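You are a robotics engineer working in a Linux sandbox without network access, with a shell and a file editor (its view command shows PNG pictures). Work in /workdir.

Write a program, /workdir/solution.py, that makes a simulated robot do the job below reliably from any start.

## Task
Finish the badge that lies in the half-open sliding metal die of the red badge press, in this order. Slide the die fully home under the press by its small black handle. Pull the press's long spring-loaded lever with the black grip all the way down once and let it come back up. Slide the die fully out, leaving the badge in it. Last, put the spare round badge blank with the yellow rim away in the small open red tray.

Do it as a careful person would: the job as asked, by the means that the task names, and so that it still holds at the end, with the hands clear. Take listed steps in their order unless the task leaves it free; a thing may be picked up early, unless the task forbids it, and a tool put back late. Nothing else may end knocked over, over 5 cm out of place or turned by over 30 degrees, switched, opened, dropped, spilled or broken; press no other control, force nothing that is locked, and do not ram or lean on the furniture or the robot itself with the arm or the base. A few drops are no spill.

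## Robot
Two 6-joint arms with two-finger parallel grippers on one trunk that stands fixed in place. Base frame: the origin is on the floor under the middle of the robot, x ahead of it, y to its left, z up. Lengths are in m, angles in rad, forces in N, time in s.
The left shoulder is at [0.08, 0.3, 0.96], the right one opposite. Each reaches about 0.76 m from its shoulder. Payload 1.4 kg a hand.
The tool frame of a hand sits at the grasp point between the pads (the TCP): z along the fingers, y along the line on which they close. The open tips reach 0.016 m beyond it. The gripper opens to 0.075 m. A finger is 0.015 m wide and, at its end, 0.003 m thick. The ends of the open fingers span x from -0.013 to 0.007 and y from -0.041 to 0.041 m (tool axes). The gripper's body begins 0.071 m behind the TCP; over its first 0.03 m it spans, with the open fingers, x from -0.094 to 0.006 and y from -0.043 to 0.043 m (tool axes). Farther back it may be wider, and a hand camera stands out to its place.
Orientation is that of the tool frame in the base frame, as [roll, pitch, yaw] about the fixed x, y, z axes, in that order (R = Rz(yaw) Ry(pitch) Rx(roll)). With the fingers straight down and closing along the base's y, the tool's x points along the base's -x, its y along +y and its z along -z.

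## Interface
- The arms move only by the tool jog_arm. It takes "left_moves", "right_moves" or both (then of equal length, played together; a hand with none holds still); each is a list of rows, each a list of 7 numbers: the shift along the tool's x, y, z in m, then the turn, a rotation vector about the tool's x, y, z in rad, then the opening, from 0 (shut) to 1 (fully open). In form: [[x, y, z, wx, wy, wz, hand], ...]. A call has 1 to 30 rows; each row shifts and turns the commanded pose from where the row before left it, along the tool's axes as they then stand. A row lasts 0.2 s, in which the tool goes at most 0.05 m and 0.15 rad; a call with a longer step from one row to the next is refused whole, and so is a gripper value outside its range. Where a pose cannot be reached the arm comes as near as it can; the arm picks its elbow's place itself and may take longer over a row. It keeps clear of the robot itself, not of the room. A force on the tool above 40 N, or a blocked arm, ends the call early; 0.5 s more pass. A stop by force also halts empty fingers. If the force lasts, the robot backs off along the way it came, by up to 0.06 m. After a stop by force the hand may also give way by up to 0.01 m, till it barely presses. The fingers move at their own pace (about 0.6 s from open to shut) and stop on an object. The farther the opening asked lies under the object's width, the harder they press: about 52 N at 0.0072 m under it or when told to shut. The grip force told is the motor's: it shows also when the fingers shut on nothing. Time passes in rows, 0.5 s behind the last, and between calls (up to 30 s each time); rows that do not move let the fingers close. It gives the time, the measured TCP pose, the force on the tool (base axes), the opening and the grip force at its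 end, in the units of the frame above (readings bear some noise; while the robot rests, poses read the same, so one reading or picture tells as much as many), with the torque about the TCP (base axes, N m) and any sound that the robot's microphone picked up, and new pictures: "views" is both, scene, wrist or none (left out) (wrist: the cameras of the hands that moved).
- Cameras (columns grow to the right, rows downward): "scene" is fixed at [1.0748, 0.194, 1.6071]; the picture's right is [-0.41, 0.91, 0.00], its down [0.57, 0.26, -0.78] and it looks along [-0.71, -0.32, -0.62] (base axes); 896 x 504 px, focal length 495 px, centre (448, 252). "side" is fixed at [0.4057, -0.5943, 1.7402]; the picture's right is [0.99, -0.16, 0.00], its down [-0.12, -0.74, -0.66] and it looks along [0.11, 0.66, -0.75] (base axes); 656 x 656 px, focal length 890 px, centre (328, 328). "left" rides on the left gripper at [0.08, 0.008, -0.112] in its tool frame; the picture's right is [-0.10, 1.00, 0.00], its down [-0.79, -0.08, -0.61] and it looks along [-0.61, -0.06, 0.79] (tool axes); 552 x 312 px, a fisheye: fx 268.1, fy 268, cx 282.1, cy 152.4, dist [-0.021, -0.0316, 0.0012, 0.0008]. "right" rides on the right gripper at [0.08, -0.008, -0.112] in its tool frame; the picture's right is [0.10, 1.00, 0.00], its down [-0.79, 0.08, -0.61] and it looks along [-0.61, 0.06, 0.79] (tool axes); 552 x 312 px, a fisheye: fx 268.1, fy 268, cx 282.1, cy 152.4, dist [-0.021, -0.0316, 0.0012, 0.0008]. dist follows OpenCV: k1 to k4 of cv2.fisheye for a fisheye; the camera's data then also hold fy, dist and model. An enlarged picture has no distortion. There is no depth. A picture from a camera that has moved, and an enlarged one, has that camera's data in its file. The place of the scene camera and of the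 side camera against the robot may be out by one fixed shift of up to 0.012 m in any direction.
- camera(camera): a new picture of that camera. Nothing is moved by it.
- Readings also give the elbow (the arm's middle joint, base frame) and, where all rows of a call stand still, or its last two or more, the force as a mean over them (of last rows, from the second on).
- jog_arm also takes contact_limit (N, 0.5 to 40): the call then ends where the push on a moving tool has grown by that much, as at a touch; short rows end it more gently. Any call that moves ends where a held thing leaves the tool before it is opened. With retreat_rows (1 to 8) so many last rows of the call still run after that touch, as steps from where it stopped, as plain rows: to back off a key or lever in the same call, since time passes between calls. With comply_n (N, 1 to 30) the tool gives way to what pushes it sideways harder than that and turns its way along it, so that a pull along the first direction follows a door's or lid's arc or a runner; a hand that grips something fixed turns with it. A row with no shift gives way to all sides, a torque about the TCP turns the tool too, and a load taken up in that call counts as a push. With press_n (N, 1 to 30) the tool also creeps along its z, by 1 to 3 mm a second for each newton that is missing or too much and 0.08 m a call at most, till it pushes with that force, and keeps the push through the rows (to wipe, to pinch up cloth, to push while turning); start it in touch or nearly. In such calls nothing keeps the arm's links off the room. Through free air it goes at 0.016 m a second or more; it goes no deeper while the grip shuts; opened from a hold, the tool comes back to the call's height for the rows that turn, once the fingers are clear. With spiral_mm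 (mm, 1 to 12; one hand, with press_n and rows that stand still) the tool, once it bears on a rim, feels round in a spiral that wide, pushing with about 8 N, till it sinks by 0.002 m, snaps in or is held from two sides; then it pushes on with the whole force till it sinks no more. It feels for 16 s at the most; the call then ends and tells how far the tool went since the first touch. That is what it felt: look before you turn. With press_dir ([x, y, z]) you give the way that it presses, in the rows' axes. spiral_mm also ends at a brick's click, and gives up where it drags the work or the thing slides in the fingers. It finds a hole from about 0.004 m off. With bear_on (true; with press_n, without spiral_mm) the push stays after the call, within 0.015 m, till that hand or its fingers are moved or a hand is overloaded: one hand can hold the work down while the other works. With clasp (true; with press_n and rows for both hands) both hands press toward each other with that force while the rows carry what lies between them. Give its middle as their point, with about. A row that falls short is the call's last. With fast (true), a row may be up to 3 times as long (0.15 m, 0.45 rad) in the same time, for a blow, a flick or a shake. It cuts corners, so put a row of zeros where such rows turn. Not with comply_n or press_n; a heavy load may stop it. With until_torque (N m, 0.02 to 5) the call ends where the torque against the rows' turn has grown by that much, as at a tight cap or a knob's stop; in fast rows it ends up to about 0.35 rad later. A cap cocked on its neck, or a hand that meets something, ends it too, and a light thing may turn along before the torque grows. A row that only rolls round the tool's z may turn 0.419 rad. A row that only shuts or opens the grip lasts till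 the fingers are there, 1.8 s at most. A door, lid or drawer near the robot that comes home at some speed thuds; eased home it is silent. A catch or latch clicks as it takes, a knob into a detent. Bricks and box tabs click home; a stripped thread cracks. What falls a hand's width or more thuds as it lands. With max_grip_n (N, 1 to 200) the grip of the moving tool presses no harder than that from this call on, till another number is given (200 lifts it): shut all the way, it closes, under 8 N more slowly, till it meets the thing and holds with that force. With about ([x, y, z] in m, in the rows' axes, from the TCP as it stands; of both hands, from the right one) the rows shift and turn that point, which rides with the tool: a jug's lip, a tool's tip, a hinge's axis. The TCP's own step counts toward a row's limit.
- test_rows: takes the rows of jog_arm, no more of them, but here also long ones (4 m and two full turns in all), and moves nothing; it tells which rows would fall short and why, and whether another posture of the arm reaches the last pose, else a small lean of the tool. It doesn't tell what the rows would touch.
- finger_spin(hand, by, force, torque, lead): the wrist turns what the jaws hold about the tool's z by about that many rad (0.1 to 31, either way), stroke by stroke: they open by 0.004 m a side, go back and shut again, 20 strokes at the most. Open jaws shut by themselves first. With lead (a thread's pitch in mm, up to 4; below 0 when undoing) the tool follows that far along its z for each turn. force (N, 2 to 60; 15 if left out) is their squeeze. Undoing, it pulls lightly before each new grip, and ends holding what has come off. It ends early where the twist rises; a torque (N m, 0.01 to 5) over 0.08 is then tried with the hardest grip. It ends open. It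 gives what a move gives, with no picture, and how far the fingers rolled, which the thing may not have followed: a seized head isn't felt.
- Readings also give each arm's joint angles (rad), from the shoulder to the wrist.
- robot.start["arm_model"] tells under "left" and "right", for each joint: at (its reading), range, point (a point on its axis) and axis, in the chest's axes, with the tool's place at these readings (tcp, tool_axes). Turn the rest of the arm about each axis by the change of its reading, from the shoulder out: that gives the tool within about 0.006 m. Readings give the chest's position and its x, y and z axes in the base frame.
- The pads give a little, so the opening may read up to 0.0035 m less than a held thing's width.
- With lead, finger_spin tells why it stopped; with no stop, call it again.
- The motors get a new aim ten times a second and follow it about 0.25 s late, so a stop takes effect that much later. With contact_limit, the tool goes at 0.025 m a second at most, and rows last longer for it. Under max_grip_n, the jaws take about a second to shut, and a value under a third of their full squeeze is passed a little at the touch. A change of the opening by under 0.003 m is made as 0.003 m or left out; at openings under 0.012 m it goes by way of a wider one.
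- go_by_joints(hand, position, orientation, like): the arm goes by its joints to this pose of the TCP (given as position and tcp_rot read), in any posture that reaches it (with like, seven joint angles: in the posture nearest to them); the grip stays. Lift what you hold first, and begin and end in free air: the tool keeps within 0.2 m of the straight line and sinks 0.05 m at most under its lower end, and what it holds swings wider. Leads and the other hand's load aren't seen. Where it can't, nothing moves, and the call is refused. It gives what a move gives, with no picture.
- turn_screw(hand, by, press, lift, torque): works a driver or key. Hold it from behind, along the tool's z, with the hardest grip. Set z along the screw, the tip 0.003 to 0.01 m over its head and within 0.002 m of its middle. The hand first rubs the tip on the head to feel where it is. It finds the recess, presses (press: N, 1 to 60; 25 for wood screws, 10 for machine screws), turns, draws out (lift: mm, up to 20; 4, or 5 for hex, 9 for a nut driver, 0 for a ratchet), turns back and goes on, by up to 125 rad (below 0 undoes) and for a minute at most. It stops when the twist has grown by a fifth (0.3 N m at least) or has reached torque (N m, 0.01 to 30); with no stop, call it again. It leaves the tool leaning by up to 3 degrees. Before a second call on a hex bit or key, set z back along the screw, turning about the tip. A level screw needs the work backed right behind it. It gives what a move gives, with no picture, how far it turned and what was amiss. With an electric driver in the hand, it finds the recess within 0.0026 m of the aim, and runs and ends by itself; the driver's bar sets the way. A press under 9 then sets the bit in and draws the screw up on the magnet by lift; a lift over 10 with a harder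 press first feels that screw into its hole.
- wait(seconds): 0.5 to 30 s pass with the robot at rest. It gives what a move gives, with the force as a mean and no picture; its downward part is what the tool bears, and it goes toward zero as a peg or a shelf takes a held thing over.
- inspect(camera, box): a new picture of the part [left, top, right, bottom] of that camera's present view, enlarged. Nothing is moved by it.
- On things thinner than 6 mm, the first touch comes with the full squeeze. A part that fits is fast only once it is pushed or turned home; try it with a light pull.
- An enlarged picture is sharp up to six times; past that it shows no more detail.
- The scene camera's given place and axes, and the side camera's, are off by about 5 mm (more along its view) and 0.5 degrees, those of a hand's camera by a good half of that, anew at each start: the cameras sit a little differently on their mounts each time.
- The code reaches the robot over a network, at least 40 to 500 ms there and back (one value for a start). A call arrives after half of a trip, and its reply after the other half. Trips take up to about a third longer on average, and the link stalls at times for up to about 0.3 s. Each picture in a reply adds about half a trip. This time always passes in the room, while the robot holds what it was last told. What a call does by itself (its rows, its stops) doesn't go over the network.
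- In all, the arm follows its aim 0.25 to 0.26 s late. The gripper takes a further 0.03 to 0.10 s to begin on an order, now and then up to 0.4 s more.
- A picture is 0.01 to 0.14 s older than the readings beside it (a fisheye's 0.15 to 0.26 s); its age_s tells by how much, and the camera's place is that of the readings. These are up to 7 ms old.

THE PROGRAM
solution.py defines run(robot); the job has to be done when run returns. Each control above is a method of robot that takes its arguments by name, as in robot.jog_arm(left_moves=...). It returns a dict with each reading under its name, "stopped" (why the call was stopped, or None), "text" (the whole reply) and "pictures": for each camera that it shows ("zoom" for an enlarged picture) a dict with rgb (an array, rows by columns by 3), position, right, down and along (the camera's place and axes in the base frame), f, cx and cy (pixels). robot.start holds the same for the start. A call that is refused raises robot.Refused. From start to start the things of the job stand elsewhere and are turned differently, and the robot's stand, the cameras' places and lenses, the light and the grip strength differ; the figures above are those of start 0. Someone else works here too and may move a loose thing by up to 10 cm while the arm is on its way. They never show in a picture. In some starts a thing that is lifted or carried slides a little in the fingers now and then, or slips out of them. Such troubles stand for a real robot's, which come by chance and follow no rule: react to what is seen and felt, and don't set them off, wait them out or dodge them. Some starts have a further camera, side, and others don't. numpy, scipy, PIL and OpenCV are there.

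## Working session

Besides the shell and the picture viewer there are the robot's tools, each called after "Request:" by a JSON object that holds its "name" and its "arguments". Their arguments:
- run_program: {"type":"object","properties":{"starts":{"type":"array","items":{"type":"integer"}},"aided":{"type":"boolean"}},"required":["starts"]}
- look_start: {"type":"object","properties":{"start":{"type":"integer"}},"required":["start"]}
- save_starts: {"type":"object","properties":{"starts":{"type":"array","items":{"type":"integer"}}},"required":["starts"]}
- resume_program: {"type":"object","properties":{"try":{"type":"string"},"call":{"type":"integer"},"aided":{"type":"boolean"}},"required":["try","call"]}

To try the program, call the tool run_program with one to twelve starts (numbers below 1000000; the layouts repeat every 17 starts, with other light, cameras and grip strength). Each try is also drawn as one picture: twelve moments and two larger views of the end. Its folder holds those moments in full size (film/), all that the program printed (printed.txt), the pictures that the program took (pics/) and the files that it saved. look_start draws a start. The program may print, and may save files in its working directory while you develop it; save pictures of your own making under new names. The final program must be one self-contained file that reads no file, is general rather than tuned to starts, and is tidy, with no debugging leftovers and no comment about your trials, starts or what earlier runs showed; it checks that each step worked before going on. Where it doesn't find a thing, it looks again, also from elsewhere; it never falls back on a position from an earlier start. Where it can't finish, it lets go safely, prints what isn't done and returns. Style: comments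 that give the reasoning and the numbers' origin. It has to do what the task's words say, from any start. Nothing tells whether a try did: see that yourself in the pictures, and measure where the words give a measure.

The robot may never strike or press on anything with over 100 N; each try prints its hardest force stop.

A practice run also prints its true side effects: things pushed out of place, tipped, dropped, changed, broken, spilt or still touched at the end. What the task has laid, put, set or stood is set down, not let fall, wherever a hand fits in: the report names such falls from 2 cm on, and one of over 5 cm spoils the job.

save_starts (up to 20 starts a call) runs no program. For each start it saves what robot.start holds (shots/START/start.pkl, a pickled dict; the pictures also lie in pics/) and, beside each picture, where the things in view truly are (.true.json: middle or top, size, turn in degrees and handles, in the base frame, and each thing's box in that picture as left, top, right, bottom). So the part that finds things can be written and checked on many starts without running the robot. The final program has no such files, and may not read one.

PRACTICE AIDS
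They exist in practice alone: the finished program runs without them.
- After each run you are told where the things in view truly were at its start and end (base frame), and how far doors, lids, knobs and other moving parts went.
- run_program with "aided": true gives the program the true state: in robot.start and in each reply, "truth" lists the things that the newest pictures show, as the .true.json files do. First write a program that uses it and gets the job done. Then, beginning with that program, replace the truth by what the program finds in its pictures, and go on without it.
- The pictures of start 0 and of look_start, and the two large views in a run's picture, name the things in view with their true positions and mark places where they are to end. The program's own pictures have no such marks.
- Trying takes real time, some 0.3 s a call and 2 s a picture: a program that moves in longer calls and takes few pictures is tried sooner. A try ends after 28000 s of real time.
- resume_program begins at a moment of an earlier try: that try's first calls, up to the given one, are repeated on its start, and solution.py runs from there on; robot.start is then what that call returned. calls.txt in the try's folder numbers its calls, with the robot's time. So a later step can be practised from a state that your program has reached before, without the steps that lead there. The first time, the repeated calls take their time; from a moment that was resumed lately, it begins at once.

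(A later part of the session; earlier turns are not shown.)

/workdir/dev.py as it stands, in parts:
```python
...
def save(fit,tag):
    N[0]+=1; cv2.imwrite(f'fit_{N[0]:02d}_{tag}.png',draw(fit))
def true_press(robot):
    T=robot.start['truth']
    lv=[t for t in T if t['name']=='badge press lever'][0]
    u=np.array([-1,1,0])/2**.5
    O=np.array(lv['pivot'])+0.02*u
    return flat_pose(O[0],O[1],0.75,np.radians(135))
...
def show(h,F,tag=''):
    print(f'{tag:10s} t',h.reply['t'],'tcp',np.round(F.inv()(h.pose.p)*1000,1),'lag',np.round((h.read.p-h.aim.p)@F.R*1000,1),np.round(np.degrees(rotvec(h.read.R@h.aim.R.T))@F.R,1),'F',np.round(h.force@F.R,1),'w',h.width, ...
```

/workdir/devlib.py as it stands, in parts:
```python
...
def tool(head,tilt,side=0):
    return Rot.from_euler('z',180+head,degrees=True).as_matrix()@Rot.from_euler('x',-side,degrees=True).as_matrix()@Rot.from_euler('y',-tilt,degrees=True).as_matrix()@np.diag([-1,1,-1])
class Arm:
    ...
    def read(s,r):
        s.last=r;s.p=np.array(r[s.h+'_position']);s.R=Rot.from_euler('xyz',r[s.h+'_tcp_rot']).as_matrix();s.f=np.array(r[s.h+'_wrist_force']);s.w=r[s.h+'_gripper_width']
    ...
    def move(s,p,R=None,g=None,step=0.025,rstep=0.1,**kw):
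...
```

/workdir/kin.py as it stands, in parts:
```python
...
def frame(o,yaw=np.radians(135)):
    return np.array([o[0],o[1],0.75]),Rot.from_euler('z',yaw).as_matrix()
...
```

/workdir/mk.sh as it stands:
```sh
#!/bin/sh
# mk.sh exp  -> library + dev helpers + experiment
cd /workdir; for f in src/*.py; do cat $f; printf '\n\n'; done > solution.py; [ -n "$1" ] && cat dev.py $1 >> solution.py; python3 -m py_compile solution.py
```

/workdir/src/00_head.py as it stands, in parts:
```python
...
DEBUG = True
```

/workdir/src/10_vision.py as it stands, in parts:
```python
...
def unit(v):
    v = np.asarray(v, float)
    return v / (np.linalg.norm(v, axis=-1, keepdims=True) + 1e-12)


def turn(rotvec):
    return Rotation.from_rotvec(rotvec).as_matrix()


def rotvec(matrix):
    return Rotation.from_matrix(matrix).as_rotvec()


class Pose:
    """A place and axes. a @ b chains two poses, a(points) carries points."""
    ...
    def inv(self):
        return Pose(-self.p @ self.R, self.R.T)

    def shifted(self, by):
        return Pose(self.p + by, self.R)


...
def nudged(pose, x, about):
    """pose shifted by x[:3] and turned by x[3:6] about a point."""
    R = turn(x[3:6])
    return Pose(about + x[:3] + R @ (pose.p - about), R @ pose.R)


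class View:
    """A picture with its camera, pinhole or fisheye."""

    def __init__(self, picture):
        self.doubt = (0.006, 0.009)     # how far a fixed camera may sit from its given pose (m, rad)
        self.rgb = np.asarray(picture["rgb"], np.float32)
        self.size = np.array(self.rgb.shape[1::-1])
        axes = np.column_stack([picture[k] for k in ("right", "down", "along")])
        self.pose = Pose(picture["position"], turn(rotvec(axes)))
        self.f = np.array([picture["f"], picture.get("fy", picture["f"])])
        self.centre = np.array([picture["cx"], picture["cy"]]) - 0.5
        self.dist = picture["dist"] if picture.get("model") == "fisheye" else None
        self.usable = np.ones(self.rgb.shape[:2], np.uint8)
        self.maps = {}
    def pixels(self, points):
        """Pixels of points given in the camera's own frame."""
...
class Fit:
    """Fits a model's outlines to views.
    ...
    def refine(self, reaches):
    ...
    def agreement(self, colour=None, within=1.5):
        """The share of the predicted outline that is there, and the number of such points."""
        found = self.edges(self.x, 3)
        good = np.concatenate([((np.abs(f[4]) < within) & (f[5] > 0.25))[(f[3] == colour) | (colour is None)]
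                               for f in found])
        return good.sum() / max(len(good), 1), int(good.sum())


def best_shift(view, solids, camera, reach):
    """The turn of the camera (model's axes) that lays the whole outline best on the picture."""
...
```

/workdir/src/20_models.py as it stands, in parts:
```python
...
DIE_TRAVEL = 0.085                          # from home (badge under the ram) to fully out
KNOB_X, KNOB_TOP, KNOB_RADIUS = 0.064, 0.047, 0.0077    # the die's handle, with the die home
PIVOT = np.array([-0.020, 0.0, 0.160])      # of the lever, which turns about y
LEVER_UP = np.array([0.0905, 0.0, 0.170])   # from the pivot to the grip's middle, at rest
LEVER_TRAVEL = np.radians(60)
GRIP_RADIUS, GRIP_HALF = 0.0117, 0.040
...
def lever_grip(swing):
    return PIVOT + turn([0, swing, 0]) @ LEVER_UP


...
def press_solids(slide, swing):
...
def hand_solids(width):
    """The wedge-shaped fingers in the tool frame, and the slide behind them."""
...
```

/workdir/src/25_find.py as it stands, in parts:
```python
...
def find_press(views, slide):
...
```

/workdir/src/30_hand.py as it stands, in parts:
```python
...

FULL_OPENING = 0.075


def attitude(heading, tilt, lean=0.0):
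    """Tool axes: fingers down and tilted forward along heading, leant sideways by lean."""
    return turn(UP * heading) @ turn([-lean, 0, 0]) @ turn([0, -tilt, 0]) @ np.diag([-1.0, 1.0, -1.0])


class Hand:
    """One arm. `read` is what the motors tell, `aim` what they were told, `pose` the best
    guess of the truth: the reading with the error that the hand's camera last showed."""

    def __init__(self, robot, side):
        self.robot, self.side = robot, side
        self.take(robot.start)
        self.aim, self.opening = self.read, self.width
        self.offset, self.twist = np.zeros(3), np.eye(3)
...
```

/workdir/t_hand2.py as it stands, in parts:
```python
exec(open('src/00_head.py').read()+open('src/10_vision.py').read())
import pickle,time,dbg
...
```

```bash
cd /workdir && python3 - <<'E'
import re
s=open('src/30_hand.py').read()
old=s[s.index('class Hand:'):]
new='''def backed(pose, by):
    """The pose drawn back along its fingers."""
    return pose.shifted(-by * pose.R[:, 2])


def pushing(pose, lead):
    """The aim that makes the soft arm push along lead (about 0.2 N a mm) without tipping the tool.

    Under a load the arm bends as if hinged 0.4 m behind the TCP, so the aim turns about that point.
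    """
    return Pose(pose.p + lead, turn(np.cross(pose.R[:, 2], lead) / 0.4) @ pose.R)


class Hand:
    """One arm. `read` is what the motors tell, `aim` what they were told, `pose` the best
    guess of the truth: the reading with the error that the hand's camera last showed."""

    def __init__(self, robot, side):
        self.robot, self.side = robot, side
        self.take(robot.start)
        self.aim, self.rest, self.opening = self.read, self.read, self.width
        self.offset, self.twist = np.zeros(3), np.eye(3)
        self.mount, self.calibrated = self.read.inv() @ View(robot.start["pictures"][side]).pose, False
        self.shoulder = np.add(robot.start["chest position"], robot.start["arm_model"][side]["point"][1])

    def take(self, reply):
        def get(name):
            return reply[f"{self.side}_{name}"]
        self.reply, self.stopped = reply, reply["stopped"]
        self.read = Pose(get("position"), Rotation.from_euler("xyz", get("tcp_rot")).as_matrix())
        self.force, self.width = np.array(get("wrist_force")), get("gripper_width")

    @property
    def pose(self):
        return Pose(self.read.p + self.offset, self.twist @ self.read.R)

    def as_read(self, pose):
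        return Pose(pose.p - self.offset, self.twist.T @ pose.R)

    def rows(self, path):
        grip = float(np.clip(self.opening / FULL_OPENING, 0, 1))
        moves = [a.inv() @ b for a, b in zip(path, path[1:])]
        return [[*move.p.tolist(), *rotvec(move.R).tolist(), grip] for move in moves]

    def reaches(self, *poses):
        rows = self.rows([self.aim, *map(self.as_read, poses)])
        return "fall short" not in self.robot.test_rows(**{f"{self.side}_moves": rows})["text"]

    def drive(self, aims, step=0.025, rest=1, **options):
        """Lead the motors' aim through these poses in rows of at most `step`, then stand for `rest` rows."""
        path = [self.aim]
        for goal in aims:
            start = path[-1]
            shift, w = goal.p - start.p, rotvec(start.R.T @ goal.R)
            count = max(1, int(np.ceil(max(np.linalg.norm(shift) / step, np.linalg.norm(w) / 0.1))))
            path += [Pose(start.p + shift * s, start.R @ turn(w * s)) for s in np.arange(1, count + 1) / count]
        rows = self.rows(path + [path[-1]] * rest)
        for first in range(0, len(rows), 30):
            self.take(self.robot.jog_arm(**{f"{self.side}_moves": rows[first:first + 30]}, **options))
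            if self.stopped:
                self.aim = self.read
                return False
        self.aim = path[-1]
        return True

    def go(self, *poses, **options):
        return self.drive([self.as_read(p) for p in poses], **options)

    def settle(self, goal, within=0.002, tries=4):
        """Friction leaves the tool up to a centimetre off its aim, so lead the aim past the goal."""
        for _ in range(tries):
            miss, w = goal.p - self.pose.p, rotvec(goal.R @ self.pose.R.T)
            if np.linalg.norm(miss) < within and np.linalg.norm(w) < 0.025:
                break
            self.drive([Pose(self.aim.p + miss, turn(w) @ self.aim.R)], step=0.008)

    def set_opening(self, width, **options):
        self.opening = width
        self.drive([], rest=4, **options)

    def go_to_rest(self):
        """Back to where the hand began. What the camera showed of its error held only where it was."""
        self.offset, self.twist, self.opening = np.zeros(3), np.eye(3), FULL_OPENING
        self.go(self.rest)

    def view(self):
        """A picture of the hand's camera, with the hand itself masked out."""
        view = View(self.robot.camera(camera=self.side)["pictures"][self.side], HAND_DOUBT)
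        if not self.calibrated:
            self.calibrate(view)
        view.pose = self.pose @ self.mount
        for solid in hand_solids(self.width):
            corners = view.pixels(self.mount.inv()(solid.points))
            cv2.fillConvexPoly(view.usable, cv2.convexHull(np.clip(corners, -5e3, 5e3).astype(np.int32)), 0)
        view.usable = cv2.erode(view.usable, np.ones((6, 6)))
        return view

    def calibrate(self, view):
        """The camera sits up to 4 mm off its given place; the fingers' outline on a bright ground shows where."""
        solids, mount = hand_solids(self.width), self.mount
        fit = Fit([view], lambda x: (solids, [nudged(mount, x, mount.p)]), [0.002] * 3 + [0.004] * 3)
        self.calibrated = fit.refine([9, 6, 4, 3]).agreement()[0] > 0.7
        if DEBUG: print('  mount', self.side, fit.x, fit.agreement())
        if self.calibrated:
            self.mount = nudged(mount, fit.x, mount.p)

    def fit(self, view, frame, shape, sigma=(), doubt=HAND_DOUBT):
        """Fit shape(*further unknowns), standing at frame, by moving the hand about its TCP."""
        camera, tcp = frame.inv() @ view.pose, frame.inv()(self.pose.p)
        w = best_shift(view, shape(*np.zeros(len(sigma))), camera, 400 * doubt[1] + 2000 * doubt[0])
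        start = [*np.cross(w, tcp - camera.p), *w, *np.zeros(len(sigma))]
        fit = Fit([view], lambda x: (shape(*x[6:]), [nudged(camera, x, tcp)]),
                  [doubt[0]] * 3 + [doubt[1]] * 3 + list(sigma), start)
        return fit.refine([16, 12, 8, 5, 4, 3])

    def adopt(self, fit, frame):
        self.offset = self.offset + frame.R @ fit.x[:3]
        self.twist = turn(frame.R @ fit.x[3:6]) @ self.twist
'''
s=s.replace(old,new).replace('FULL_OPENING = 0.075\n','FULL_OPENING = 0.075\nHAND_DOUBT = (0.012, 0.06)      # how far a hand may be from where its motors place it (m, rad)\n')
open('src/30_hand.py','w').write(s)
s=open('src/10_vision.py').read()
s=s.replace('''    """A picture with its camera, pinhole or fisheye."""

    def __init__(self, picture):
        self.doubt = (0.006, 0.009)     # how far a fixed camera may sit from its given pose (m, rad)
''','''    """A picture with its camera, pinhole or fisheye, and how far that may be off its given pose (m, rad)."""

    def __init__(self, picture, doubt=(0.006, 0.009)):
        self.doubt = doubt
''')
open('src/10_vision.py','w').write(s)
E
cat > src/40_press.py <<'E'
# ---------------------------------------------------------------- the work at the press
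# Poses are in the press frame, for a hand that comes from its +y side.

class Unfinished(Exception):
    """A step could not be done; the text says why."""


# Tilted and leant like this, the gripper's wedge stays clear of the ram and the cheeks with the die home.
KNOB_AXES = attitude(np.radians(240), np.radians(40), np.radians(20))
DIE_VIEW = Pose([0.18, 0.06, 0.11], KNOB_AXES)
OVERVIEW = Pose([0.16, 0.14, 0.20], attitude(np.radians(240), np.radians(40)))
WAY_IN = OVERVIEW.shifted([0.06, 0.08, 0.0])
LEVER_SEAT = np.array([-0.010, 0.0, 0.0])   # where the grip's axis crosses the pads (tool frame)


def knob_pose(slide):
    return Pose([KNOB_X + slide, 0, KNOB_TOP - 0.003], KNOB_AXES)


def lever_pose(swing):
    """The fingers lie along the grip, above and below it, and the wrist rolls with the lever."""
    x, z = unit(PIVOT - lever_grip(swing)), np.array([0.0, -1.0, 0.0])
    axes = np.column_stack([x, np.cross(z, x), z])
    return Pose(lever_grip(swing) - axes @ LEVER_SEAT, axes)


class Press:
    """The hand with the nearer shoulder works the press, from that shoulder's side."""

    def __init__(self, hands, frame):
        self.frame, self.slide, self.swing = frame, HALF_OPEN, 0.0
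        self.hand = min(hands, key=lambda hand: np.linalg.norm(hand.shoulder - frame.p))
        self.mirror = np.diag([1, np.copysign(1, frame.inv()(self.hand.shoulder)[1]), 1])

    def at(self, pose):
        return self.frame @ Pose(self.mirror @ pose.p, self.mirror @ pose.R @ self.mirror)

    def go(self, *poses, **options):
        done = self.hand.go(*map(self.at, poses), **options)
        if DEBUG: show(self.hand, self.frame, 'go')
        return done

    def look(self, slides=None):
        """Measure the hand, the die and the lever against the press's body; False if that can't be seen."""
        view = self.hand.view()
        for slide in slides or [self.slide]:
            fit = self.hand.fit(view, self.frame, lambda d, swing: press_solids(slide + d, swing), (0.008, 0.05))
            share, count = fit.agreement()
            if DEBUG: save(fit, 'press'); print('  look', round(slide + fit.x[6], 4), round(np.degrees(fit.x[7]), 1), fit.x[:6], round(share, 2), count, fit.spread[6:], fit.agreement('black'), fit.agreement('green'))
            if share > 0.5 and count > 80 and fit.spread[6] < 0.002:
                self.hand.adopt(fit, self.frame)
                self.slide, self.swing = slide + fit.x[6], fit.x[7]
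                return True
        return False

    def look_from(self, pose):
        """Look from there, or from a little beside it, with no trust in where the die was."""
        for beside in ([0, 0, 0], [0.03, 0.02, 0.02], [-0.01, 0.05, 0.04]):
            self.go(pose.shifted(beside))
            if self.look([self.slide, *np.linspace(0, DIE_TRAVEL, 5)]):
                return
        raise Unfinished("the hand's camera does not make out the press")

    def slide_die(self, end):
        """Take the die to that end of its run, and see with the fingers off that it stays there."""
        hand = self.hand
        for _ in range(3):
            hand.opening = 0.042
            self.look_from(DIE_VIEW)
            self.go(backed(knob_pose(self.slide), 0.04))
            self.look()
            hand.settle(self.at(backed(knob_pose(self.slide), 0.03)), 0.003)
            hand.settle(self.at(knob_pose(self.slide)), 0.003)
            if DEBUG: show(hand, self.frame, 'at knob')
            hand.set_opening(0)
            if DEBUG: show(hand, self.frame, 'gripped')
            if self.holds_knob():
                self.push_die(end)
            # Opened only a little, since the tray may stand right in front of the die.
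            hand.set_opening(0.030)
            hand.go(backed(hand.pose, 0.045), step=0.012)
            if DEBUG: show(hand, self.frame, 'off')
            self.look_from(DIE_VIEW)
            if abs(self.slide - end) < 0.003:
                return
        raise Unfinished(f"the die stays {1000 * abs(self.slide - end):.0f} mm short of its stop")

    def holds_knob(self):
        # The knob is 15 mm thick; held askew at the fingertips it reads up to 5 mm more.
        return 0.012 < self.hand.width < 0.024

    def push_die(self, end):
        """Lead the aim past the stop till more lead moves the die no farther, then let the push off."""
        hand, way = self.hand, np.array([np.copysign(1, end - DIE_TRAVEL / 2), 0, 0])
        for lead in np.arange(0.014, 0.12, 0.012):
            before = hand.pose.p
            moved = self.go(pushing(knob_pose(end), lead * way), step=0.008)
            gain = (hand.pose.p - before) @ self.frame.R @ way
            self.slide = np.clip(self.frame.inv()(hand.pose.p)[0] - KNOB_X, 0, DIE_TRAVEL)
            if not moved or not self.holds_knob() or np.linalg.norm(hand.force) > 32:
                break
            if gain < 0.003 and abs(self.slide - end) < (0.002 if self.look() else 0.006):
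                break
        # A wound-up arm would jump as the fingers open.
        self.go(pushing(knob_pose(self.slide), 0.002 * way), step=0.008)

    def swing_read(self):
        """The lever's angle by the hand that holds it."""
        arm = self.frame.inv()(self.hand.pose(LEVER_SEAT)) - PIVOT
        return np.arctan2(arm[0], arm[2]) - np.arctan2(LEVER_UP[0], LEVER_UP[2])

    def holds_lever(self):
        return abs(self.hand.width - 2 * GRIP_RADIUS) < 0.005

    def pull_lever(self):
        """One stroke, down to the stop and back. Only a stroke that fell short is tried again."""
        hand, down = self.hand, False
        for _ in range(3):
            hand.opening = FULL_OPENING
            self.look_from(OVERVIEW)
            self.go(backed(lever_pose(0), 0.12), backed(lever_pose(0), 0.08))
            # The hand's error changes with the posture, and from here the camera sees the grip alone.
            fit = hand.fit(hand.view(), self.frame, lambda: press_solids(self.slide, 0), doubt=(0.01, 0.015))
            if DEBUG: save(fit, 'grip'); print('  grip', fit.x, fit.agreement())
            if fit.agreement()[0] > 0.75 and fit.agreement()[1] > 15:
                hand.adopt(fit, self.frame)
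            hand.settle(self.at(backed(lever_pose(0), 0.07)), 0.004)
            hand.settle(self.at(lever_pose(0)), 0.004)
            hand.set_opening(0)
            if DEBUG: show(hand, self.frame, 'gripped')
            if self.holds_lever():
                down = self.stroke()
            hand.set_opening(FULL_OPENING)
            self.go(backed(lever_pose(0), 0.12))
            self.look_from(OVERVIEW)
            if down:
                break
        if not down:
            raise Unfinished("the lever did not go all the way down")
        if self.swing > np.radians(8):
            raise Unfinished("the lever has not come back up")

    def stroke(self):
        """Follow the lever's arc with as much lead as its spring asks for; True if the stop was reached."""
        def led(swing, lead):
            return pushing(lever_pose(swing), lead * turn([0, swing, 0]) @ unit(np.cross([0, 1, 0], LEVER_UP)))

        top, lead, stalls = min(self.swing_read(), 0.03), 0.0, 0
        goals = [*np.linspace(0, LEVER_TRAVEL, 7)[1:], *[LEVER_TRAVEL] * 8]
        for goal in goals:
            before = self.swing_read() - top
            moved = self.go(led(goal, lead), step=0.008)
            swing = self.swing_read() - top
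            if DEBUG: print('     swing', round(np.degrees(swing), 1), 'lead', round(lead, 3), np.array(self.hand.reply[self.hand.side + '_ft_torque']) @ self.frame.R, self.hand.reply[self.hand.side + '_joint angles'])
            # The reading is good to 2 degrees, so the stop shows by the lever standing still under more pull.
            stalls = stalls + 1 if swing > LEVER_TRAVEL - np.radians(4) and swing - before < np.radians(0.7) else 0
            if stalls == 2 or not moved or not self.holds_lever() or np.linalg.norm(self.hand.force) > 32:
                break
            behind = (goal - swing) * np.linalg.norm(LEVER_UP)
            lead = min(lead + (np.clip(behind, 0, 0.02) if goal < LEVER_TRAVEL else 0.015), 0.13)
        down = self.holds_lever() and swing > LEVER_TRAVEL - np.radians(4) and (stalls > 0 or not moved)
        if self.holds_lever():
            # Going back with the lever keeps the spring from flinging it against its upper stop.
            self.go(*[lever_pose(back) for back in np.linspace(min(swing, LEVER_TRAVEL), 0, 7)], step=0.012)
        else:
            self.hand.go(backed(self.hand.pose, 0.12))
        return down
E
python3 - <<'E'
s=open('/workdir/src/20_models.py').read()
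s=s.replace("KNOB_X, KNOB_TOP","HALF_OPEN = 0.6 * DIE_TRAVEL                # a first guess; the hand's camera measures it\nKNOB_X, KNOB_TOP",1)
open('/workdir/src/20_models.py','w').write(s)
E
cat > exp.py <<'E'
def run(robot):
    hands=[Hand(robot,s) for s in ('left','right')]
    V=[View(robot.start['pictures'][c]) for c in ('scene','side') if c in robot.start['pictures']]
    F=find_press(V,HALF_OPEN);print(list(robot.start['pictures']),F.p,true_press(robot).p)
    P=Press(hands,F)
    P.go(WAY_IN);P.look_from(OVERVIEW)
    print('--- home');P.slide_die(0)
    print('--- lever');P.pull_lever()
    print('--- out');P.slide_die(DIE_TRAVEL)
    P.go(WAY_IN);P.hand.go_to_rest()
E
./mk.sh exp.py
```

```text
(no output)
```

Request:
{"name": "run_program", "arguments": {"starts": [2,4], "aided": true}}

```text
start 2: the program ran to its end; ended at 92 s after 58 calls; force stops 0; side effects: none; picture: runs/009_start2/film.png
truly, at the start (base frame, m): badge die middle [0.622, -0.141, 0.773], slid to 0.05 (shut 0.0, open 0.085); badge press lever middle [0.624, -0.144, 1.045], turned to -0.0 degrees (shut 0.0, open 60.0); badge blank middle [0.327, 0.163, 0.753], turned 136.0 degrees; badge tin middle [0.502, -0.024, 0.765], turned 144.0 degrees; badge blank middle [0.555, 0.315, 0.753], turned -45.0 degrees; badge blank middle [0.626, -0.145, 0.784], turned -45.0 degrees; press ram middle [0.661, -0.18, 0.828], slid to 0.0 (shut -0.001, open 0.022); half deck middle [0.619, 0.124, 0.756], turned -139.0 degrees; half deck middle [0.725, 0.23, 0.756], turned -131.0 degrees; night drawer middle [0.553, 0.182, 0.489], slid to 0.0 (shut 0.0, open 0.27)
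truly, at the end (base frame, m): badge die middle [0.597, -0.116, 0.773], slid to 0.085 (shut 0.0, open 0.085); badge press lever middle [0.624, -0.144, 1.045], turned to -0.0 degrees (shut 0.0, open 60.0); badge blank middle [0.327, 0.163, 0.753], turned 136.0 degrees; badge tin middle [0.498, -0.022, 0.765], turned 143.0 degrees; badge blank middle [0.555, 0.315, 0.753], turned -45.0 degrees; badge blank middle [0.602, -0.121, 0.784], turned -45.0 degrees; press ram middle [0.661, -0.18, 0.828], slid to 0.0 (shut -0.001, open 0.022); half deck middle [0.619, 0.124, 0.756], turned -139.0 degrees; half deck middle [0.725, 0.23, 0.756], turned -131.0 degrees; night drawer middle [0.553, 0.182, 0.489], slid to 0.0 (shut 0.0, open 0.27)
truly, parts that move: badge die slides from 0 (shut) to 85 (open) mm: 50 at the start, -0 to 85 on the way, 85 at the end; badge press lever turns from 0 (shut) to 60 (open) degrees: -0 at the start, -0 to 57.3 on the way, -0 at the end; press ram slides from -1 (shut) to 22 (open) mm: 0 at the start, 0 to 19.1 on the way, 0 at the end; night drawer slides from 0 (shut) to 270 (open) mm: 0 at the start, 0 to 0 on the way, 0 at the end; card shuffler run button slides from 0 (shut) to 3 (open) mm: -0 at the start, -0 to -0 on the way, -0 at the end; shuffler drawer slides from 0 (shut) to 105 (open) mm: 0 at the start, 0 to 0 on the way, 0 at the end; card shuffler battery cover turns from 0 (shut) to 110 (open) degrees: -0 at the start, -0 to -0 on the way, -0 at the end
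{'die': 0.0, 'lever': -0.0} 
go         t 63.4 tcp [ 65.2 117.8 318.9] lag [-0.6 -2.2 -2.3] [ 0.4 -0.5 -0.2] F [-2.  -2.2 -0.7] w 0.075 {'die': 0.0, 'lever': -0.0} 
go         t 66.8 tcp [158.9 141.9 201.4] lag [-1.1  1.9  1.4] [-0.3  0.1  0.2] F [ 1.6  3.7 -1.1] w 0.075 {'die': 0.0, 'lever': -0.0} 
  look -0.0004 0.0 [-0.0109 -0.0099 -0.0071  0.0006 -0.0005 -0.0048] 0.93 240 [0.0008 0.05  ] (np.float64(0.9473684210526315), 36) (np.float64(0.8378378378378378), 62)
--- out
go         t 69.0 tcp [179.8  63.4 112.1] lag [-0.2  3.4  2.1] [ 0.4 -0.3  0.1] F [-1.1  1.1 -0.4] w 0.0421 {'die': 0.0, 'lever': -0.0} 
  look -0.0001 0.0 [ 0.0055 -0.0013 -0.0032 -0.0153 -0.0172  0.0001] 0.82 246 [0.0009 0.05  ] (np.float64(0.9444444444444444), 34) (np.float64(0.6636363636363637), 73)
go         t 71.2 tcp [86.  16.5 77.1] lag [ 0.2 -0.5  4.3] [-0.1  0.2 -0.2] F [1.4 3.5 1.2] w 0.0421 {'die': 0.0, 'lever': -0.0} 
  look -0.0003 0.0 [ 0.0002 -0.      0.0018  0.0096  0.009   0.0058] 0.87 231 [0.0006 0.05  ] (np.float64(1.0), 36) (np.float64(0.8392857142857143), 94)
at knob    t 74.5 tcp [63.4  0.7 44.9] lag [1.7 2.  4.2] [ 0.2 -0.  -0.1] F [2.8 5.1 1.8] w 0.0421 {'die': 0.0, 'lever': -0.0} 
gripped    t 76.1 tcp [65.4 -2.1 44.4] lag [ 3.7 -0.7  3.7] [-0.7 -1.1 -0.5] F [3.1 7.3 2.5] w 0.0196 {'die': 0.0001, 'lever': -0.0} 
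go         t 79.5 tcp [150.1  -3.   45.6] lag [-12.9  -3.    1.6] [-2.4  0.1 -2.6] F [-4.4 -6.3 -1.2] w 0.0189 {'die': 0.085, 'lever': -0.0} 
go         t 80.9 tcp [150.9  -3.1  45.3] lag [-24.1  -3.1   1.3] [-2.8  1.4 -3.4] F [-6.9 -2.6 -1.2] w 0.0186 {'die': 0.085, 'lever': -0.0} 
  look 0.0855 0.0 [-0.0013 -0.0001 -0.0012 -0.007  -0.0064 -0.013 ] 0.75 205 [0.0008 0.05  ] (np.float64(0.34615384615384615), 9) (np.float64(0.794392523364486), 85)
go         t 82.7 tcp [148.2  -3.5  43.9] lag [-3.3 -3.5 -0.1] [-3.2 -1.3 -3. ] F [-1.5  2.1 -0.7] w 0.0186 {'die': 0.085, 'lever': -0.0} 
off        t 85.9 tcp [171.3  17.8  70.1] lag [-1.5 -0.5 -6.2] [ 0.6 -0.   0.1] F [-1.3 -6.8 -1. ] w 0.0297 {'die': 0.085, 'lever': -0.0} 
go         t 87.4 tcp [178.1  57.3 106.1] lag [-1.9 -2.7 -3.9] [-0.1 -0.3 -0. ] F [-1.6 -4.5 -1.3] w 0.0297 {'die': 0.085, 'lever': -0.0} 
  look 0.0849 0.0 [ 0.0016 -0.0006 -0.0006 -0.0034 -0.0009  0.0063] 0.9 271 [0.0007 0.05  ] (np.float64(0.8918918918918919), 33) (np.float64(0.8482142857142857), 95)
go         t 90.2 tcp [218.6 214.5 201.7] lag [-1.4 -5.5  1.7] [-0.2  0.6  0.2] F [-0.4 -2.6  1. ] w 0.0297 {'die': 0.085, 'lever': -0.0}

start 4: the program ran to its end; ended at 106 s after 56 calls; force stops 0; side effects: none; picture: runs/009_start4/film.png
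truly, at the start (base frame, m): badge die middle [0.586, -0.106, 0.773], slid to 0.05 (shut 0.0, open 0.085); badge press lever middle [0.589, -0.108, 1.045], turned to -0.0 degrees (shut 0.0, open 60.0); badge blank middle [0.392, 0.204, 0.753], turned 44.0 degrees; badge tin middle [0.532, 0.081, 0.765], turned -102.0 degrees; badge blank middle [0.523, 0.396, 0.753], turned -45.0 degrees; half deck middle [0.587, 0.205, 0.756], turned -139.0 degrees; press ram middle [0.626, -0.145, 0.828], slid to 0.0 (shut -0.001, open 0.022); badge blank middle [0.59, -0.11, 0.784], turned -45.0 degrees; half deck middle [0.693, 0.311, 0.756], turned -131.0 degrees
truly, at the end (base frame, m): badge die middle [0.562, -0.081, 0.773], slid to 0.085 (shut 0.0, open 0.085); badge press lever middle [0.589, -0.108, 1.045], turned to -0.0 degrees (shut 0.0, open 60.0); badge blank middle [0.392, 0.204, 0.753], turned 44.0 degrees; badge tin middle [0.532, 0.081, 0.765], turned -102.0 degrees; badge blank middle [0.523, 0.396, 0.753], turned -45.0 degrees; half deck middle [0.587, 0.205, 0.756], turned -139.0 degrees; press ram middle [0.626, -0.145, 0.828], slid to 0.0 (shut -0.001, open 0.022); badge blank middle [0.566, -0.085, 0.784], turned -45.0 degrees; half deck middle [0.693, 0.311, 0.756], turned -131.0 degrees
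truly, parts that move: badge die slides from 0 (shut) to 85 (open) mm: 50 at the start, -0 to 85 on the way, 85 at the end; badge press lever turns from 0 (shut) to 60 (open) degrees: -0 at the start, -0 to 57.4 on the way, -0 at the end; press ram slides from -1 (shut) to 22 (open) mm: 0 at the start, 0 to 19.1 on the way, 0 at the end; card shuffler run button slides from 0 (shut) to 3 (open) mm: -0 at the start, -0 to -0 on the way, -0 at the end; shuffler drawer slides from 0 (shut) to 105 (open) mm: 0 at the start, 0 to 0 on the way, 0 at the end; card shuffler battery cover turns from 0 (shut) to 110 (open) degrees: -0 at the start, -0 to -0 on the way, -0 at the end
-0.3 -0.1] F [-2.1 -3.5  0.7] w 0.0749 {'die': 0.0, 'lever': -0.0} 
go         t 73.1 tcp [160.2 140.7 199.2] lag [ 0.2  0.7 -0.8] [-0.2  0.2  0.3] F [-0.9  2.8 -0.7] w 0.0749 {'die': 0.0, 'lever': -0.0} 
  look -0.0003 0.0 [ 0.0019  0.0077  0.0052 -0.0049  0.0011 -0.0047] 0.97 262 [0.0008 0.05  ] (np.float64(0.9473684210526315), 36) (np.float64(0.9868421052631579), 75)
--- out
go         t 76.2 tcp [180.   60.8 110.9] lag [-0.   0.8  0.9] [-0.3 -0.5 -0.1] F [0.6 1.8 0.9] w 0.042 {'die': 0.0, 'lever': -0.0} 
  look 0.0002 0.0 [-0.0026  0.0008  0.0014  0.0181  0.0041 -0.002 ] 0.87 262 [0.0008 0.05  ] (np.float64(1.0), 36) (np.float64(0.7678571428571429), 86)
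go         t 79.1 tcp [87.5 18.6 75.3] lag [1.4 1.6 2.5] [-0.   0.3 -0.1] F [1.7 3.2 0.8] w 0.042 {'die': 0.0, 'lever': -0.0} 
  look -0.0002 0.0 [ 0.004  -0.0023 -0.0007  0.0001 -0.0144  0.0068] 0.88 238 [0.0006 0.05  ] (np.float64(1.0), 36) (np.float64(0.8303571428571429), 93)
at knob    t 83.2 tcp [64.5  0.6 43.1] lag [2.  1.5 1.4] [ 0.3  0.  -0.3] F [1.7 4.8 1.4] w 0.042 {'die': 0.0, 'lever': -0.0} 
gripped    t 85.0 tcp [65.1 -1.3 43.7] lag [ 2.6 -0.5  2. ] [-1.  -0.7 -1.2] F [1.9 4.6 3.1] w 0.0202 {'die': -0.0, 'lever': -0.0} 
go         t 88.7 tcp [152.9  -4.1  44.3] lag [-10.1  -4.1   0.3] [-2.4 -0.9 -3. ] F [-2.3 -3.   0.5] w 0.0194 {'die': 0.0819, 'lever': -0.0} 
go         t 90.2 tcp [157.2  -4.5  44.9] lag [-17.8  -4.5   0.9] [-2.6 -0.1 -3.8] F [-5.9 -4.   0.4] w 0.0192 {'die': 0.085, 'lever': -0.0} 
go         t 91.7 tcp [158.3  -5.3  45.3] lag [-28.7  -5.3   1.3] [-2.8  0.8 -4.5] F [-8.5 -5.3 -2.2] w 0.0192 {'die': 0.085, 'lever': -0.0} 
  look 0.0853 0.0 [-0.0072  0.0043 -0.0014  0.0034  0.0173 -0.0139] 0.81 224 [0.0007 0.05  ] (np.float64(0.7307692307692307), 19) (np.float64(0.7476635514018691), 80)
go         t 94.3 tcp [147.9   0.3  42.6] lag [-3.4  0.3 -1.4] [-2.5 -1.6 -3. ] F [-1.5  6.6 -0.1] w 0.0192 {'die': 0.085, 'lever': -0.0} 
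off        t 98.1 tcp [171.9  19.5  68.5] lag [-1.1 -1.4 -7.4] [ 0.4 -0.3  0.3] F [-1.4 -4.3 -0.5] w 0.03 {'die': 0.085, 'lever': -0.0} 
go         t 99.8 tcp [179.4  57.8 104.3] lag [-0.6 -2.2 -5.7] [ 0.4 -0.6  0.2] F [ 0.1 -7.2 -0.8] w 0.03 {'die': 0.085, 'lever': -0.0} 
  look 0.0851 0.0 [ 0.003  -0.0008 -0.0001  0.0026  0.0002  0.0076] 0.93 281 [0.0007 0.05  ] (np.float64(1.0), 37) (np.float64(0.9107142857142857), 102)
go         t 103.2 tcp [218.5 216.4 200.3] lag [-1.5 -3.6  0.3] [0.1 0.6 0.1] F [ 0.5 -1.9 -0.2] w 0.03 {'die': 0.085, 'lever': -0.0}
```

```bash
cd /workdir && sed 's/np.float64//g' runs/009_start2/printed.txt | head -64; echo; sed 's/np.float64//g' runs/009_start4/printed.txt | sed -n '18,56p'
```

```text
   cand 1.38 [ 0.66 -0.18] [0.88, 0.66]
['scene', 'right', 'left', 'side'] [ 0.6613 -0.1765  0.75  ] [ 0.6609 -0.1799  0.75  ]
go         t 4.0 tcp [220.  219.5 200.2] lag [ 0.  -0.5  0.2] [ 0.4 -0.3  0.3] F [-3.  -1.3  0.4] w 0.075 {'die': 0.05, 'lever': -0.0} 
go         t 5.6 tcp [163.  144.6 197.6] lag [ 3.   4.6 -2.4] [ 0.8 -0.4 -0.1] F [ 3.   3.9 -1.5] w 0.075 {'die': 0.05, 'lever': -0.0} 
  mount right [-0.0011  0.0023  0.0006 -0.001  -0.0006 -0.0008] ((0.8875), 71)
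  look 0.0493 0.0 [ 0.0078 -0.0031  0.0174 -0.0797  0.0306 -0.0066] 0.97 262 [0.0011 0.05  ] ((0.9736842105263158), 37) ((0.9821428571428571), 110)
--- home
go         t 8.0 tcp [180.5  62.7 112.1] lag [0.5 2.7 2.1] [-0.2 -0.6 -0.2] F [0.9 4.2 0.4] w 0.0421 {'die': 0.05, 'lever': -0.0} 
  look 0.05 0.0 [ 0.0043 -0.0023 -0.0054 -0.0188 -0.0079 -0.0053] 0.88 272 [0.0008 0.05  ] ((1.0), 36) ((0.8482142857142857), 95)
go         t 9.8 tcp [137.7  18.1  76.5] lag [1.8 1.1 3.7] [-0.2  0.  -0. ] F [ 0.3  1.4 -0.2] w 0.0421 {'die': 0.05, 'lever': -0.0} 
  look 0.0501 0.0 [ 0.0015 -0.0005  0.      0.0014  0.0061  0.0028] 0.88 259 [0.0008 0.05  ] ((1.0), 36) ((0.9285714285714286), 104)
at knob    t 13.1 tcp [113.9   1.2  44.1] lag [2.1 2.3 3.4] [ 0.3 -0.1  0.1] F [2.3 4.8 1.2] w 0.0421 {'die': 0.05, 'lever': -0.0} 
gripped    t 14.7 tcp [115.1  -0.7  43.5] lag [3.3 0.4 2.8] [-0.5 -0.8 -0.4] F [0.7 2.3 3.5] w 0.0212 {'die': 0.0476, 'lever': -0.0} 
go         t 17.1 tcp [68.7  1.  44.5] lag [18.7  1.   0.5] [-0.9 -4.4 -0.7] F [ 7.8 12.6  3.8] w 0.0205 {'die': -0.0, 'lever': -0.0} 
go         t 18.3 tcp [68.3  1.3 44.9] lag [30.3  1.3  0.9] [-0.4 -6.  -0.2] F [10.7 14.2  6.2] w 0.0205 {'die': -0.0, 'lever': -0.0} 
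  look -0.0001 0.0 [-0.0021 -0.0021 -0.0016  0.0021  0.009   0.0039] 0.86 216 [0.0007 0.05  ] ((0.7857142857142857), 22) ((0.8715596330275229), 95)
go         t 19.9 tcp [65.6 -0.4 44. ] lag [39.6 -0.4  0. ] [ 0.3 -7.   0.5] F [12.6 10.7  6.6] w 0.0205 {'die': -0.0, 'lever': -0.0} 
  look -0.0005 0.0 [ 0.0003 -0.0004 -0.0004  0.0018 -0.0045  0.0027] 0.89 229 [0.0006 0.05  ] ((0.9642857142857143), 27) ((0.9107142857142857), 102)
go         t 22.2 tcp [68.6 -3.4 42.3] lag [ 7.  -3.4 -1.7] [-1.2 -2.8  0.1] F [-1.9 -5.1  1.5] w 0.0202 {'die': 0.0, 'lever': -0.0} 
off        t 25.3 tcp [86.5 17.7 68.3] lag [-3.3 -0.8 -6.3] [0.1 0.1 0.1] F [ -3.4 -10.2  -2.7] w 0.0304 {'die': 0.0, 'lever': -0.0} 
go         t 27.1 tcp [178.6  57.8 105.6] lag [-1.4 -2.2 -4.4] [ 0.2 -0.3  0. ] F [-2.1 -5.6 -1.4] w 0.0304 {'die': 0.0, 'lever': -0.0} 
  look 0.0001 0.0 [ 0.0004  0.0027  0.0013 -0.0047 -0.0091 -0.0079] 0.88 270 [0.0008 0.05  ] ((1.0), 36) ((0.8018018018018018), 89)
--- lever
go         t 29.3 tcp [160.2 137.  197.2] lag [ 0.2 -3.  -2.8] [ 0.1  0.  -0. ] F [-1.3 -4.4  0. ] w 0.075 {'die': 0.0, 'lever': -0.0} 
  look -0.0006 0.0 [-0.004  -0.0001  0.0033  0.0124  0.0175 -0.0006] 0.98 255 [0.0008 0.05  ] ((0.9736842105263158), 37) ((1.0), 74)
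go         t 33.5 tcp [ 67.6  82.6 319.6] lag [ 1.8  2.6 -1.6] [ 0.6 -0.3 -0.1] F [ 4.4  5.2 -0.8] w 0.075 {'die': 0.0, 'lever': -0.0} 
  grip [ 0.0091  0.0116  0.0067 -0.0001  0.0002  0.0026] ((1.0), 25)
gripped    t 40.9 tcp [ 67.1  -1.3 322.6] lag [1.7 0.9 5.3] [-0.4  0.3  0.4] F [0.6 2.  1.4] w 0.0237 {'die': 0.0, 'lever': 0.0} 
go         t 42.7 tcp [ 91.2  -2.  307.2] lag [-1.3 -2.   3.3] [-0.5 -1.1  0. ] F [-2.9 -3.4 -0.5] w 0.0237 {'die': 0.0, 'lever': 8.6} 
     swing 8.9 lead 0.0 [-0.1862 -0.3523  0.01  ] [0.188, 0.429, 0.0, 1.829, -0.595, 0.958, -0.654]
go         t 44.5 tcp [115.1  -2.3 285.1] lag [-3.2 -2.3  5.7] [-0.7 -0.6 -0.5] F [-3.8 -6.6  1.7] w 0.0237 {'die': 0.0, 'lever': 18.6} 
     swing 19.1 lead 0.004 [ 0.1248 -0.3685  0.01  ] [0.25, 0.422, 0.0, 1.957, -0.714, 1.021, -0.834]
go         t 46.4 tcp [135.   -2.7 260. ] lag [-3.5 -2.7  9.1] [-0.8 -0.4 -0.9] F [-2.4 -4.5  2.8] w 0.0237 {'die': 0.0, 'lever': 28.4} 
     swing 29.0 lead 0.007 [ 0.2945 -0.3838 -0.1   ] [0.304, 0.452, 0.0, 2.058, -0.841, 1.08, -1.009]
go         t 48.2 tcp [149.3  -3.5 232.9] lag [-3.8 -3.5 13.9] [-1.6 -0.5 -0.7] F [-2.6 -5.4  2.9] w 0.0237 {'die': 0.0, 'lever': 37.9} 
     swing 38.6 lead 0.01 [ 0.3438 -0.4053  0.05  ] [0.344, 0.525, 0.0, 2.128, -0.991, 1.115, -1.175]
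go         t 50.0 tcp [159.4  -4.4 202.6] lag [-2.3 -4.4 19.2] [-2.5 -0.3 -0. ] F [-0.9 -2.5  4. ] w 0.0237 {'die': 0.0, 'lever': 47.6} 
     swing 48.5 lead 0.015 [ 0.2306 -0.4187  0.04  ] [0.368, 0.635, 0.0, 2.164, -1.143, 1.131, -1.351]
go         t 51.8 tcp [163.1  -5.2 172.4] lag [-0.  -5.2 25.8] [-3.6 -0.1  0.7] F [0.6 1.8 7. ] w 0.0237 {'die': 0.0, 'lever': 56.9} 
     swing 58.1 lead 0.02 [ 0.6119 -0.492   0.24  ] [0.377, 0.771, 0.0, 2.162, -1.283, 1.133, -1.529]
go         t 53.0 tcp [163.1  -5.6 171.2] lag [-0.5 -5.6 39.6] [-6.1  1.3  0.7] F [1.4 5.7 7.9] w 0.0237 {'die': 0.0, 'lever': 57.2} 
     swing 58.5 lead 0.035 [ 0.6618 -0.4428  0.3   ] [0.379, 0.784, 0.0, 2.159, -1.297, 1.133, -1.55]
go         t 54.2 tcp [163.1  -6.1 170. ] lag [-1.1 -6.1 53.4] [-8.6  3.1  0.8] F [ 2.9 10.4 10.4] w 0.0237 {'die': 0.0, 'lever': 57.3} 
     swing 59.0 lead 0.05 [ 0.7043 -0.4289  0.29  ] [0.379, 0.799, 0.0, 2.154, -1.314, 1.133, -1.58]
go         t 59.6 tcp [ 65.   -0.3 321.8] lag [-0.8 -0.3  0.6] [-0.1  2.5 -0.8] F [ 3.8  2.5 -1.4] w 0.0235 {'die': 0.0, 'lever': -0.0} 
go         t 63.4 tcp [ 65.2 117.8 318.9] lag [-0.6 -2.2 -2.3] [ 0.4 -0.5 -0.2] F [-2.  -2.2 -0.7] w 0.075 {'die': 0.0, 'lever': -0.0} 
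go         t 66.8 tcp [158.9 141.9 201.4] lag [-1.1  1.9  1.4] [-0.3  0.1  0.2] F [ 1.6  3.7 -1.1] w 0.075 {'die': 0.0, 'lever': -0.0} 
  look -0.0004 0.0 [-0.0109 -0.0099 -0.0071  0.0006 -0.0005 -0.0048] 0.93 240 [0.0008 0.05  ] ((0.9473684210526315), 36) ((0.8378378378378378), 62)
--- out
go         t 69.0 tcp [179.8  63.4 112.1] lag [-0.2  3.4  2.1] [ 0.4 -0.3  0.1] F [-1.1  1.1 -0.4] w 0.0421 {'die': 0.0, 'lever': -0.0} 
  look -0.0001 0.0 [ 0.0055 -0.0013 -0.0032 -0.0153 -0.0172  0.0001] 0.82 246 [0.0009 0.05  ] ((0.9444444444444444), 34) ((0.6636363636363637), 73)
go         t 71.2 tcp [86.  16.5 77.1] lag [ 0.2 -0.5  4.3] [-0.1  0.2 -0.2] F [1.4 3.5 1.2] w 0.0421 {'die': 0.0, 'lever': -0.0} 
  look -0.0003 0.0 [ 0.0002 -0.      0.0018  0.0096  0.009   0.0058] 0.87 231 [0.0006 0.05  ] ((1.0), 36) ((0.8392857142857143), 94)
at knob    t 74.5 tcp [63.4  0.7 44.9] lag [1.7 2.  4.2] [ 0.2 -0.  -0.1] F [2.8 5.1 1.8] w 0.0421 {'die': 0.0, 'lever': -0.0} 
gripped    t 76.1 tcp [65.4 -2.1 44.4] lag [ 3.7 -0.7  3.7] [-0.7 -1.1 -0.5] F [3.1 7.3 2.5] w 0.0196 {'die': 0.0001, 'lever': -0.0} 
go         t 79.5 tcp [150.1  -3.   45.6] lag [-12.9  -3.    1.6] [-2.4  0.1 -2.6] F [-4.4 -6.3 -1.2] w 0.0189 {'die': 0.085, 'lever': -0.0} 
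go         t 80.9 tcp [150.9  -3.1  45.3] lag [-24.1  -3.1   1.3] [-2.8  1.4 -3.4] F [-6.9 -2.6 -1.2] w 0.0186 {'die': 0.085, 'lever': -0.0} 
  look 0.0855 0.0 [-0.0013 -0.0001 -0.0012 -0.007  -0.0064 -0.013 ] 0.75 205 [0.0008 0.05  ] ((0.34615384615384615), 9) ((0.794392523364486), 85)
go         t 82.7 tcp [148.2  -3.5  43.9] lag [-3.3 -3.5 -0.1] [-3.2 -1.3 -3. ] F [-1.5  2.1 -0.7] w 0.0186 {'die': 0.085, 'lever': -0.0} 
off        t 85.9 tcp [171.3  17.8  70.1] lag [-1.5 -0.5 -6.2] [ 0.6 -0.   0.1] F [-1.3 -6.8 -1. ] w 0.0297 {'die': 0.085, 'lever': -0.0} 
go         t 87.4 tcp [178.1  57.3 106.1] lag [-1.9 -2.7 -3.9] [-0.1 -0.3 -0. ] F [-1.6 -4.5 -1.3] w 0.0297 {'die': 0.085, 'lever': -0.0} 
  look 0.0849 0.0 [ 0.0016 -0.0006 -0.0006 -0.0034 -0.0009  0.0063] 0.9 271 [0.0007 0.05  ] ((0.8918918918918919), 33) ((0.8482142857142857), 95)
go         t 90.2 tcp [218.6 214.5 201.7] lag [-1.4 -5.5  1.7] [-0.2  0.6  0.2] F [-0.4 -2.6  1. ] w 0.0297 {'die': 0.085, 'lever': -0.0} 

off        t 27.9 tcp [86.3 14.6 73. ] lag [-1.8 -2.  -6.3] [ 0.4 -0.2  0. ] F [-1.9 -5.2 -1.9] w 0.0305 {'die': 0.0, 'lever': -0.0} 
go         t 30.1 tcp [179.1  57.2 105.6] lag [-0.9 -2.8 -4.4] [ 0.  -0.5  0.3] F [-0.9 -4.5 -0.5] w 0.0305 {'die': 0.0, 'lever': -0.0} 
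  look 0.0002 0.0 [-0.007   0.0038  0.0004  0.0125  0.0159 -0.0034] 0.89 273 [0.0008 0.05  ] ((0.9722222222222222), 35) ((0.8125), 91)
--- lever
go         t 33.0 tcp [160.1 135.9 199.5] lag [ 0.1 -4.1 -0.5] [0.1 0.6 0.1] F [ 1.3 -2.9 -0.1] w 0.0749 {'die': 0.0, 'lever': -0.0} 
  look -0.0004 0.0 [ 0.0035 -0.0015  0.     -0.0162 -0.0044  0.0065] 0.98 253 [0.0008 0.05  ] ((0.9736842105263158), 37) ((0.9868421052631579), 75)
go         t 37.6 tcp [ 65.7  81.5 321.5] lag [-0.1  1.5  0.4] [-0.  -0.3  0.2] F [ 2.   4.  -0.7] w 0.0749 {'die': 0.0, 'lever': -0.0} 
  grip [-0.0026 -0.007  -0.0061 -0.0003  0.     -0.0016] ((0.9166666666666666), 22)
gripped    t 44.6 tcp [ 64.7  -0.1 322.5] lag [-1.1  1.4  1.2] [-0.2 -0.1  0. ] F [-0.5  3.2 -0.4] w 0.0238 {'die': 0.0, 'lever': 0.2} 
go         t 46.5 tcp [ 88.4   0.  307.6] lag [-4.1  0.   3.8] [-0.4 -0.6  0.6] F [-3.3 -0.3  2. ] w 0.0235 {'die': 0.0, 'lever': 9.1} 
     swing 8.8 lead 0.0 [ 0.2258 -0.1422  0.46  ] [0.358, 0.25, 0.0, 2.1, -0.859, 1.199, -0.614]
go         t 48.6 tcp [114.3   0.4 284.6] lag [-4.2  0.4  5.6] [-0.3 -0.5 -0.3] F [-3.5 -0.6 -0.2] w 0.0235 {'die': 0.0, 'lever': 19.8} 
     swing 19.6 lead 0.004 [ 0.0491 -0.1204  0.39  ] [0.438, 0.269, 0.0, 2.197, -0.965, 1.286, -0.801]
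go         t 50.6 tcp [133.1   0.8 259.4] lag [-4.6  0.8  7.3] [-0.7 -0.9 -0.2] F [-1.4  1.6  3.2] w 0.0235 {'die': 0.0, 'lever': 29.7} 
     swing 29.5 lead 0.005 [ 0.3387 -0.1851  0.5   ] [0.501, 0.335, 0.0, 2.272, -1.108, 1.349, -0.972]
go         t 52.7 tcp [147.5   1.  231.3] lag [-4.5  1.   9.7] [-1.2 -1.3 -0.3] F [-1.8  3.3  5.1] w 0.0235 {'die': 0.0, 'lever': 39.4} 
     swing 39.4 lead 0.007 [ 0.4019 -0.3055  0.35  ] [0.55, 0.438, 0.0, 2.323, -1.265, 1.4, -1.143]
go         t 54.8 tcp [156.8   1.8 200.7] lag [-3.7  1.8 12. ] [-1.9 -1.2  0.1] F [-1.5  4.6  3.8] w 0.0235 {'die': 0.0, 'lever': 49.4} 
     swing 49.5 lead 0.009 [ 0.2816 -0.3546  0.26  ] [0.581, 0.581, 0.0, 2.344, -1.433, 1.428, -1.319]
go         t 56.9 tcp [160.3   2.3 176.2] lag [-2.5  2.3 21.1] [-3.2 -0.8  0. ] F [ 0.3 10.   7.3] w 0.0235 {'die': 0.0, 'lever': 57.0} 
     swing 57.4 lead 0.011 [ 0.7193 -0.5259  0.4   ] [0.597, 0.728, 0.0, 2.33, -1.585, 1.445, -1.497]
go         t 58.4 tcp [160.3   2.3 174.8] lag [-3.   2.3 34.7] [-6.1  0.3 -0.2] F [-0.8 10.2 10.2] w 0.0238 {'die': 0.0, 'lever': 57.2} 
     swing 57.9 lead 0.026 [ 1.0163 -0.527   0.42  ] [0.597, 0.752, 0.0, 2.325, -1.618, 1.447, -1.511]
go         t 59.9 tcp [160.3   2.3 173.9] lag [-3.5  2.3 48.8] [-8.6  1.2 -0.2] F [ 0.4 12.2 11.2] w 0.0238 {'die': 0.0, 'lever': 57.4} 
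     swing 58.2 lead 0.041 [ 1.1295 -0.5132  0.52  ] [0.597, 0.766, 0.0, 2.32, -1.635, 1.447, -1.524]
go         t 65.3 tcp [ 62.5   0.4 322.7] lag [-3.3  0.4  1.5] [ 0.3  3.7 -0.9] F [-0.4 -0.1 -0.4] w 0.0238 {'die': 0.0, 'lever': -0.0} 
go         t 69.5 tcp [ 64.2 117.  317.3] lag [-1.6 -3.  -3.9] [ 0.8 -0.3 -0.1] F [-2.1 -3.5  0.7] w 0.0749 {'die': 0.0, 'lever': -0.0} 
go         t 73.1 tcp [160.2 140.7 199.2] lag [ 0.2  0.7 -0.8] [-0.2  0.2  0.3] F [-0.9  2.8 -0.7] w 0.0749 {'die': 0.0, 'lever': -0.0} 
  look -0.0003 0.0 [ 0.0019  0.0077  0.0052 -0.0049  0.0011 -0.0047] 0.97 262 [0.0008 0.05  ] ((0.9473684210526315), 36) ((0.9868421052631579), 75)
--- out
go         t 76.2 tcp [180.   60.8 110.9] lag [-0.   0.8  0.9] [-0.3 -0.5 -0.1] F [0.6 1.8 0.9] w 0.042 {'die': 0.0, 'lever': -0.0} 
  look 0.0002 0.0 [-0.0026  0.0008  0.0014  0.0181  0.0041 -0.002 ] 0.87 262 [0.0008 0.05  ] ((1.0), 36) ((0.7678571428571429), 86)
go         t 79.1 tcp [87.5 18.6 75.3] lag [1.4 1.6 2.5] [-0.   0.3 -0.1] F [1.7 3.2 0.8] w 0.042 {'die': 0.0, 'lever': -0.0} 
  look -0.0002 0.0 [ 0.004  -0.0023 -0.0007  0.0001 -0.0144  0.0068] 0.88 238 [0.0006 0.05  ] ((1.0), 36) ((0.8303571428571429), 93)
at knob    t 83.2 tcp [64.5  0.6 43.1] lag [2.  1.5 1.4] [ 0.3  0.  -0.3] F [1.7 4.8 1.4] w 0.042 {'die': 0.0, 'lever': -0.0} 
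gripped    t 85.0 tcp [65.1 -1.3 43.7] lag [ 2.6 -0.5  2. ] [-1.  -0.7 -1.2] F [1.9 4.6 3.1] w 0.0202 {'die': -0.0, 'lever': -0.0} 
go         t 88.7 tcp [152.9  -4.1  44.3] lag [-10.1  -4.1   0.3] [-2.4 -0.9 -3. ] F [-2.3 -3.   0.5] w 0.0194 {'die': 0.0819, 'lever': -0.0} 
go         t 90.2 tcp [157.2  -4.5  44.9] lag [-17.8  -4.5   0.9] [-2.6 -0.1 -3.8] F [-5.9 -4.   0.4] w 0.0192 {'die': 0.085, 'lever': -0.0} 
go         t 91.7 tcp [158.3  -5.3  45.3] lag [-28.7  -5.3   1.3] [-2.8  0.8 -4.5] F [-8.5 -5.3 -2.2] w 0.0192 {'die': 0.085, 'lever': -0.0} 
```

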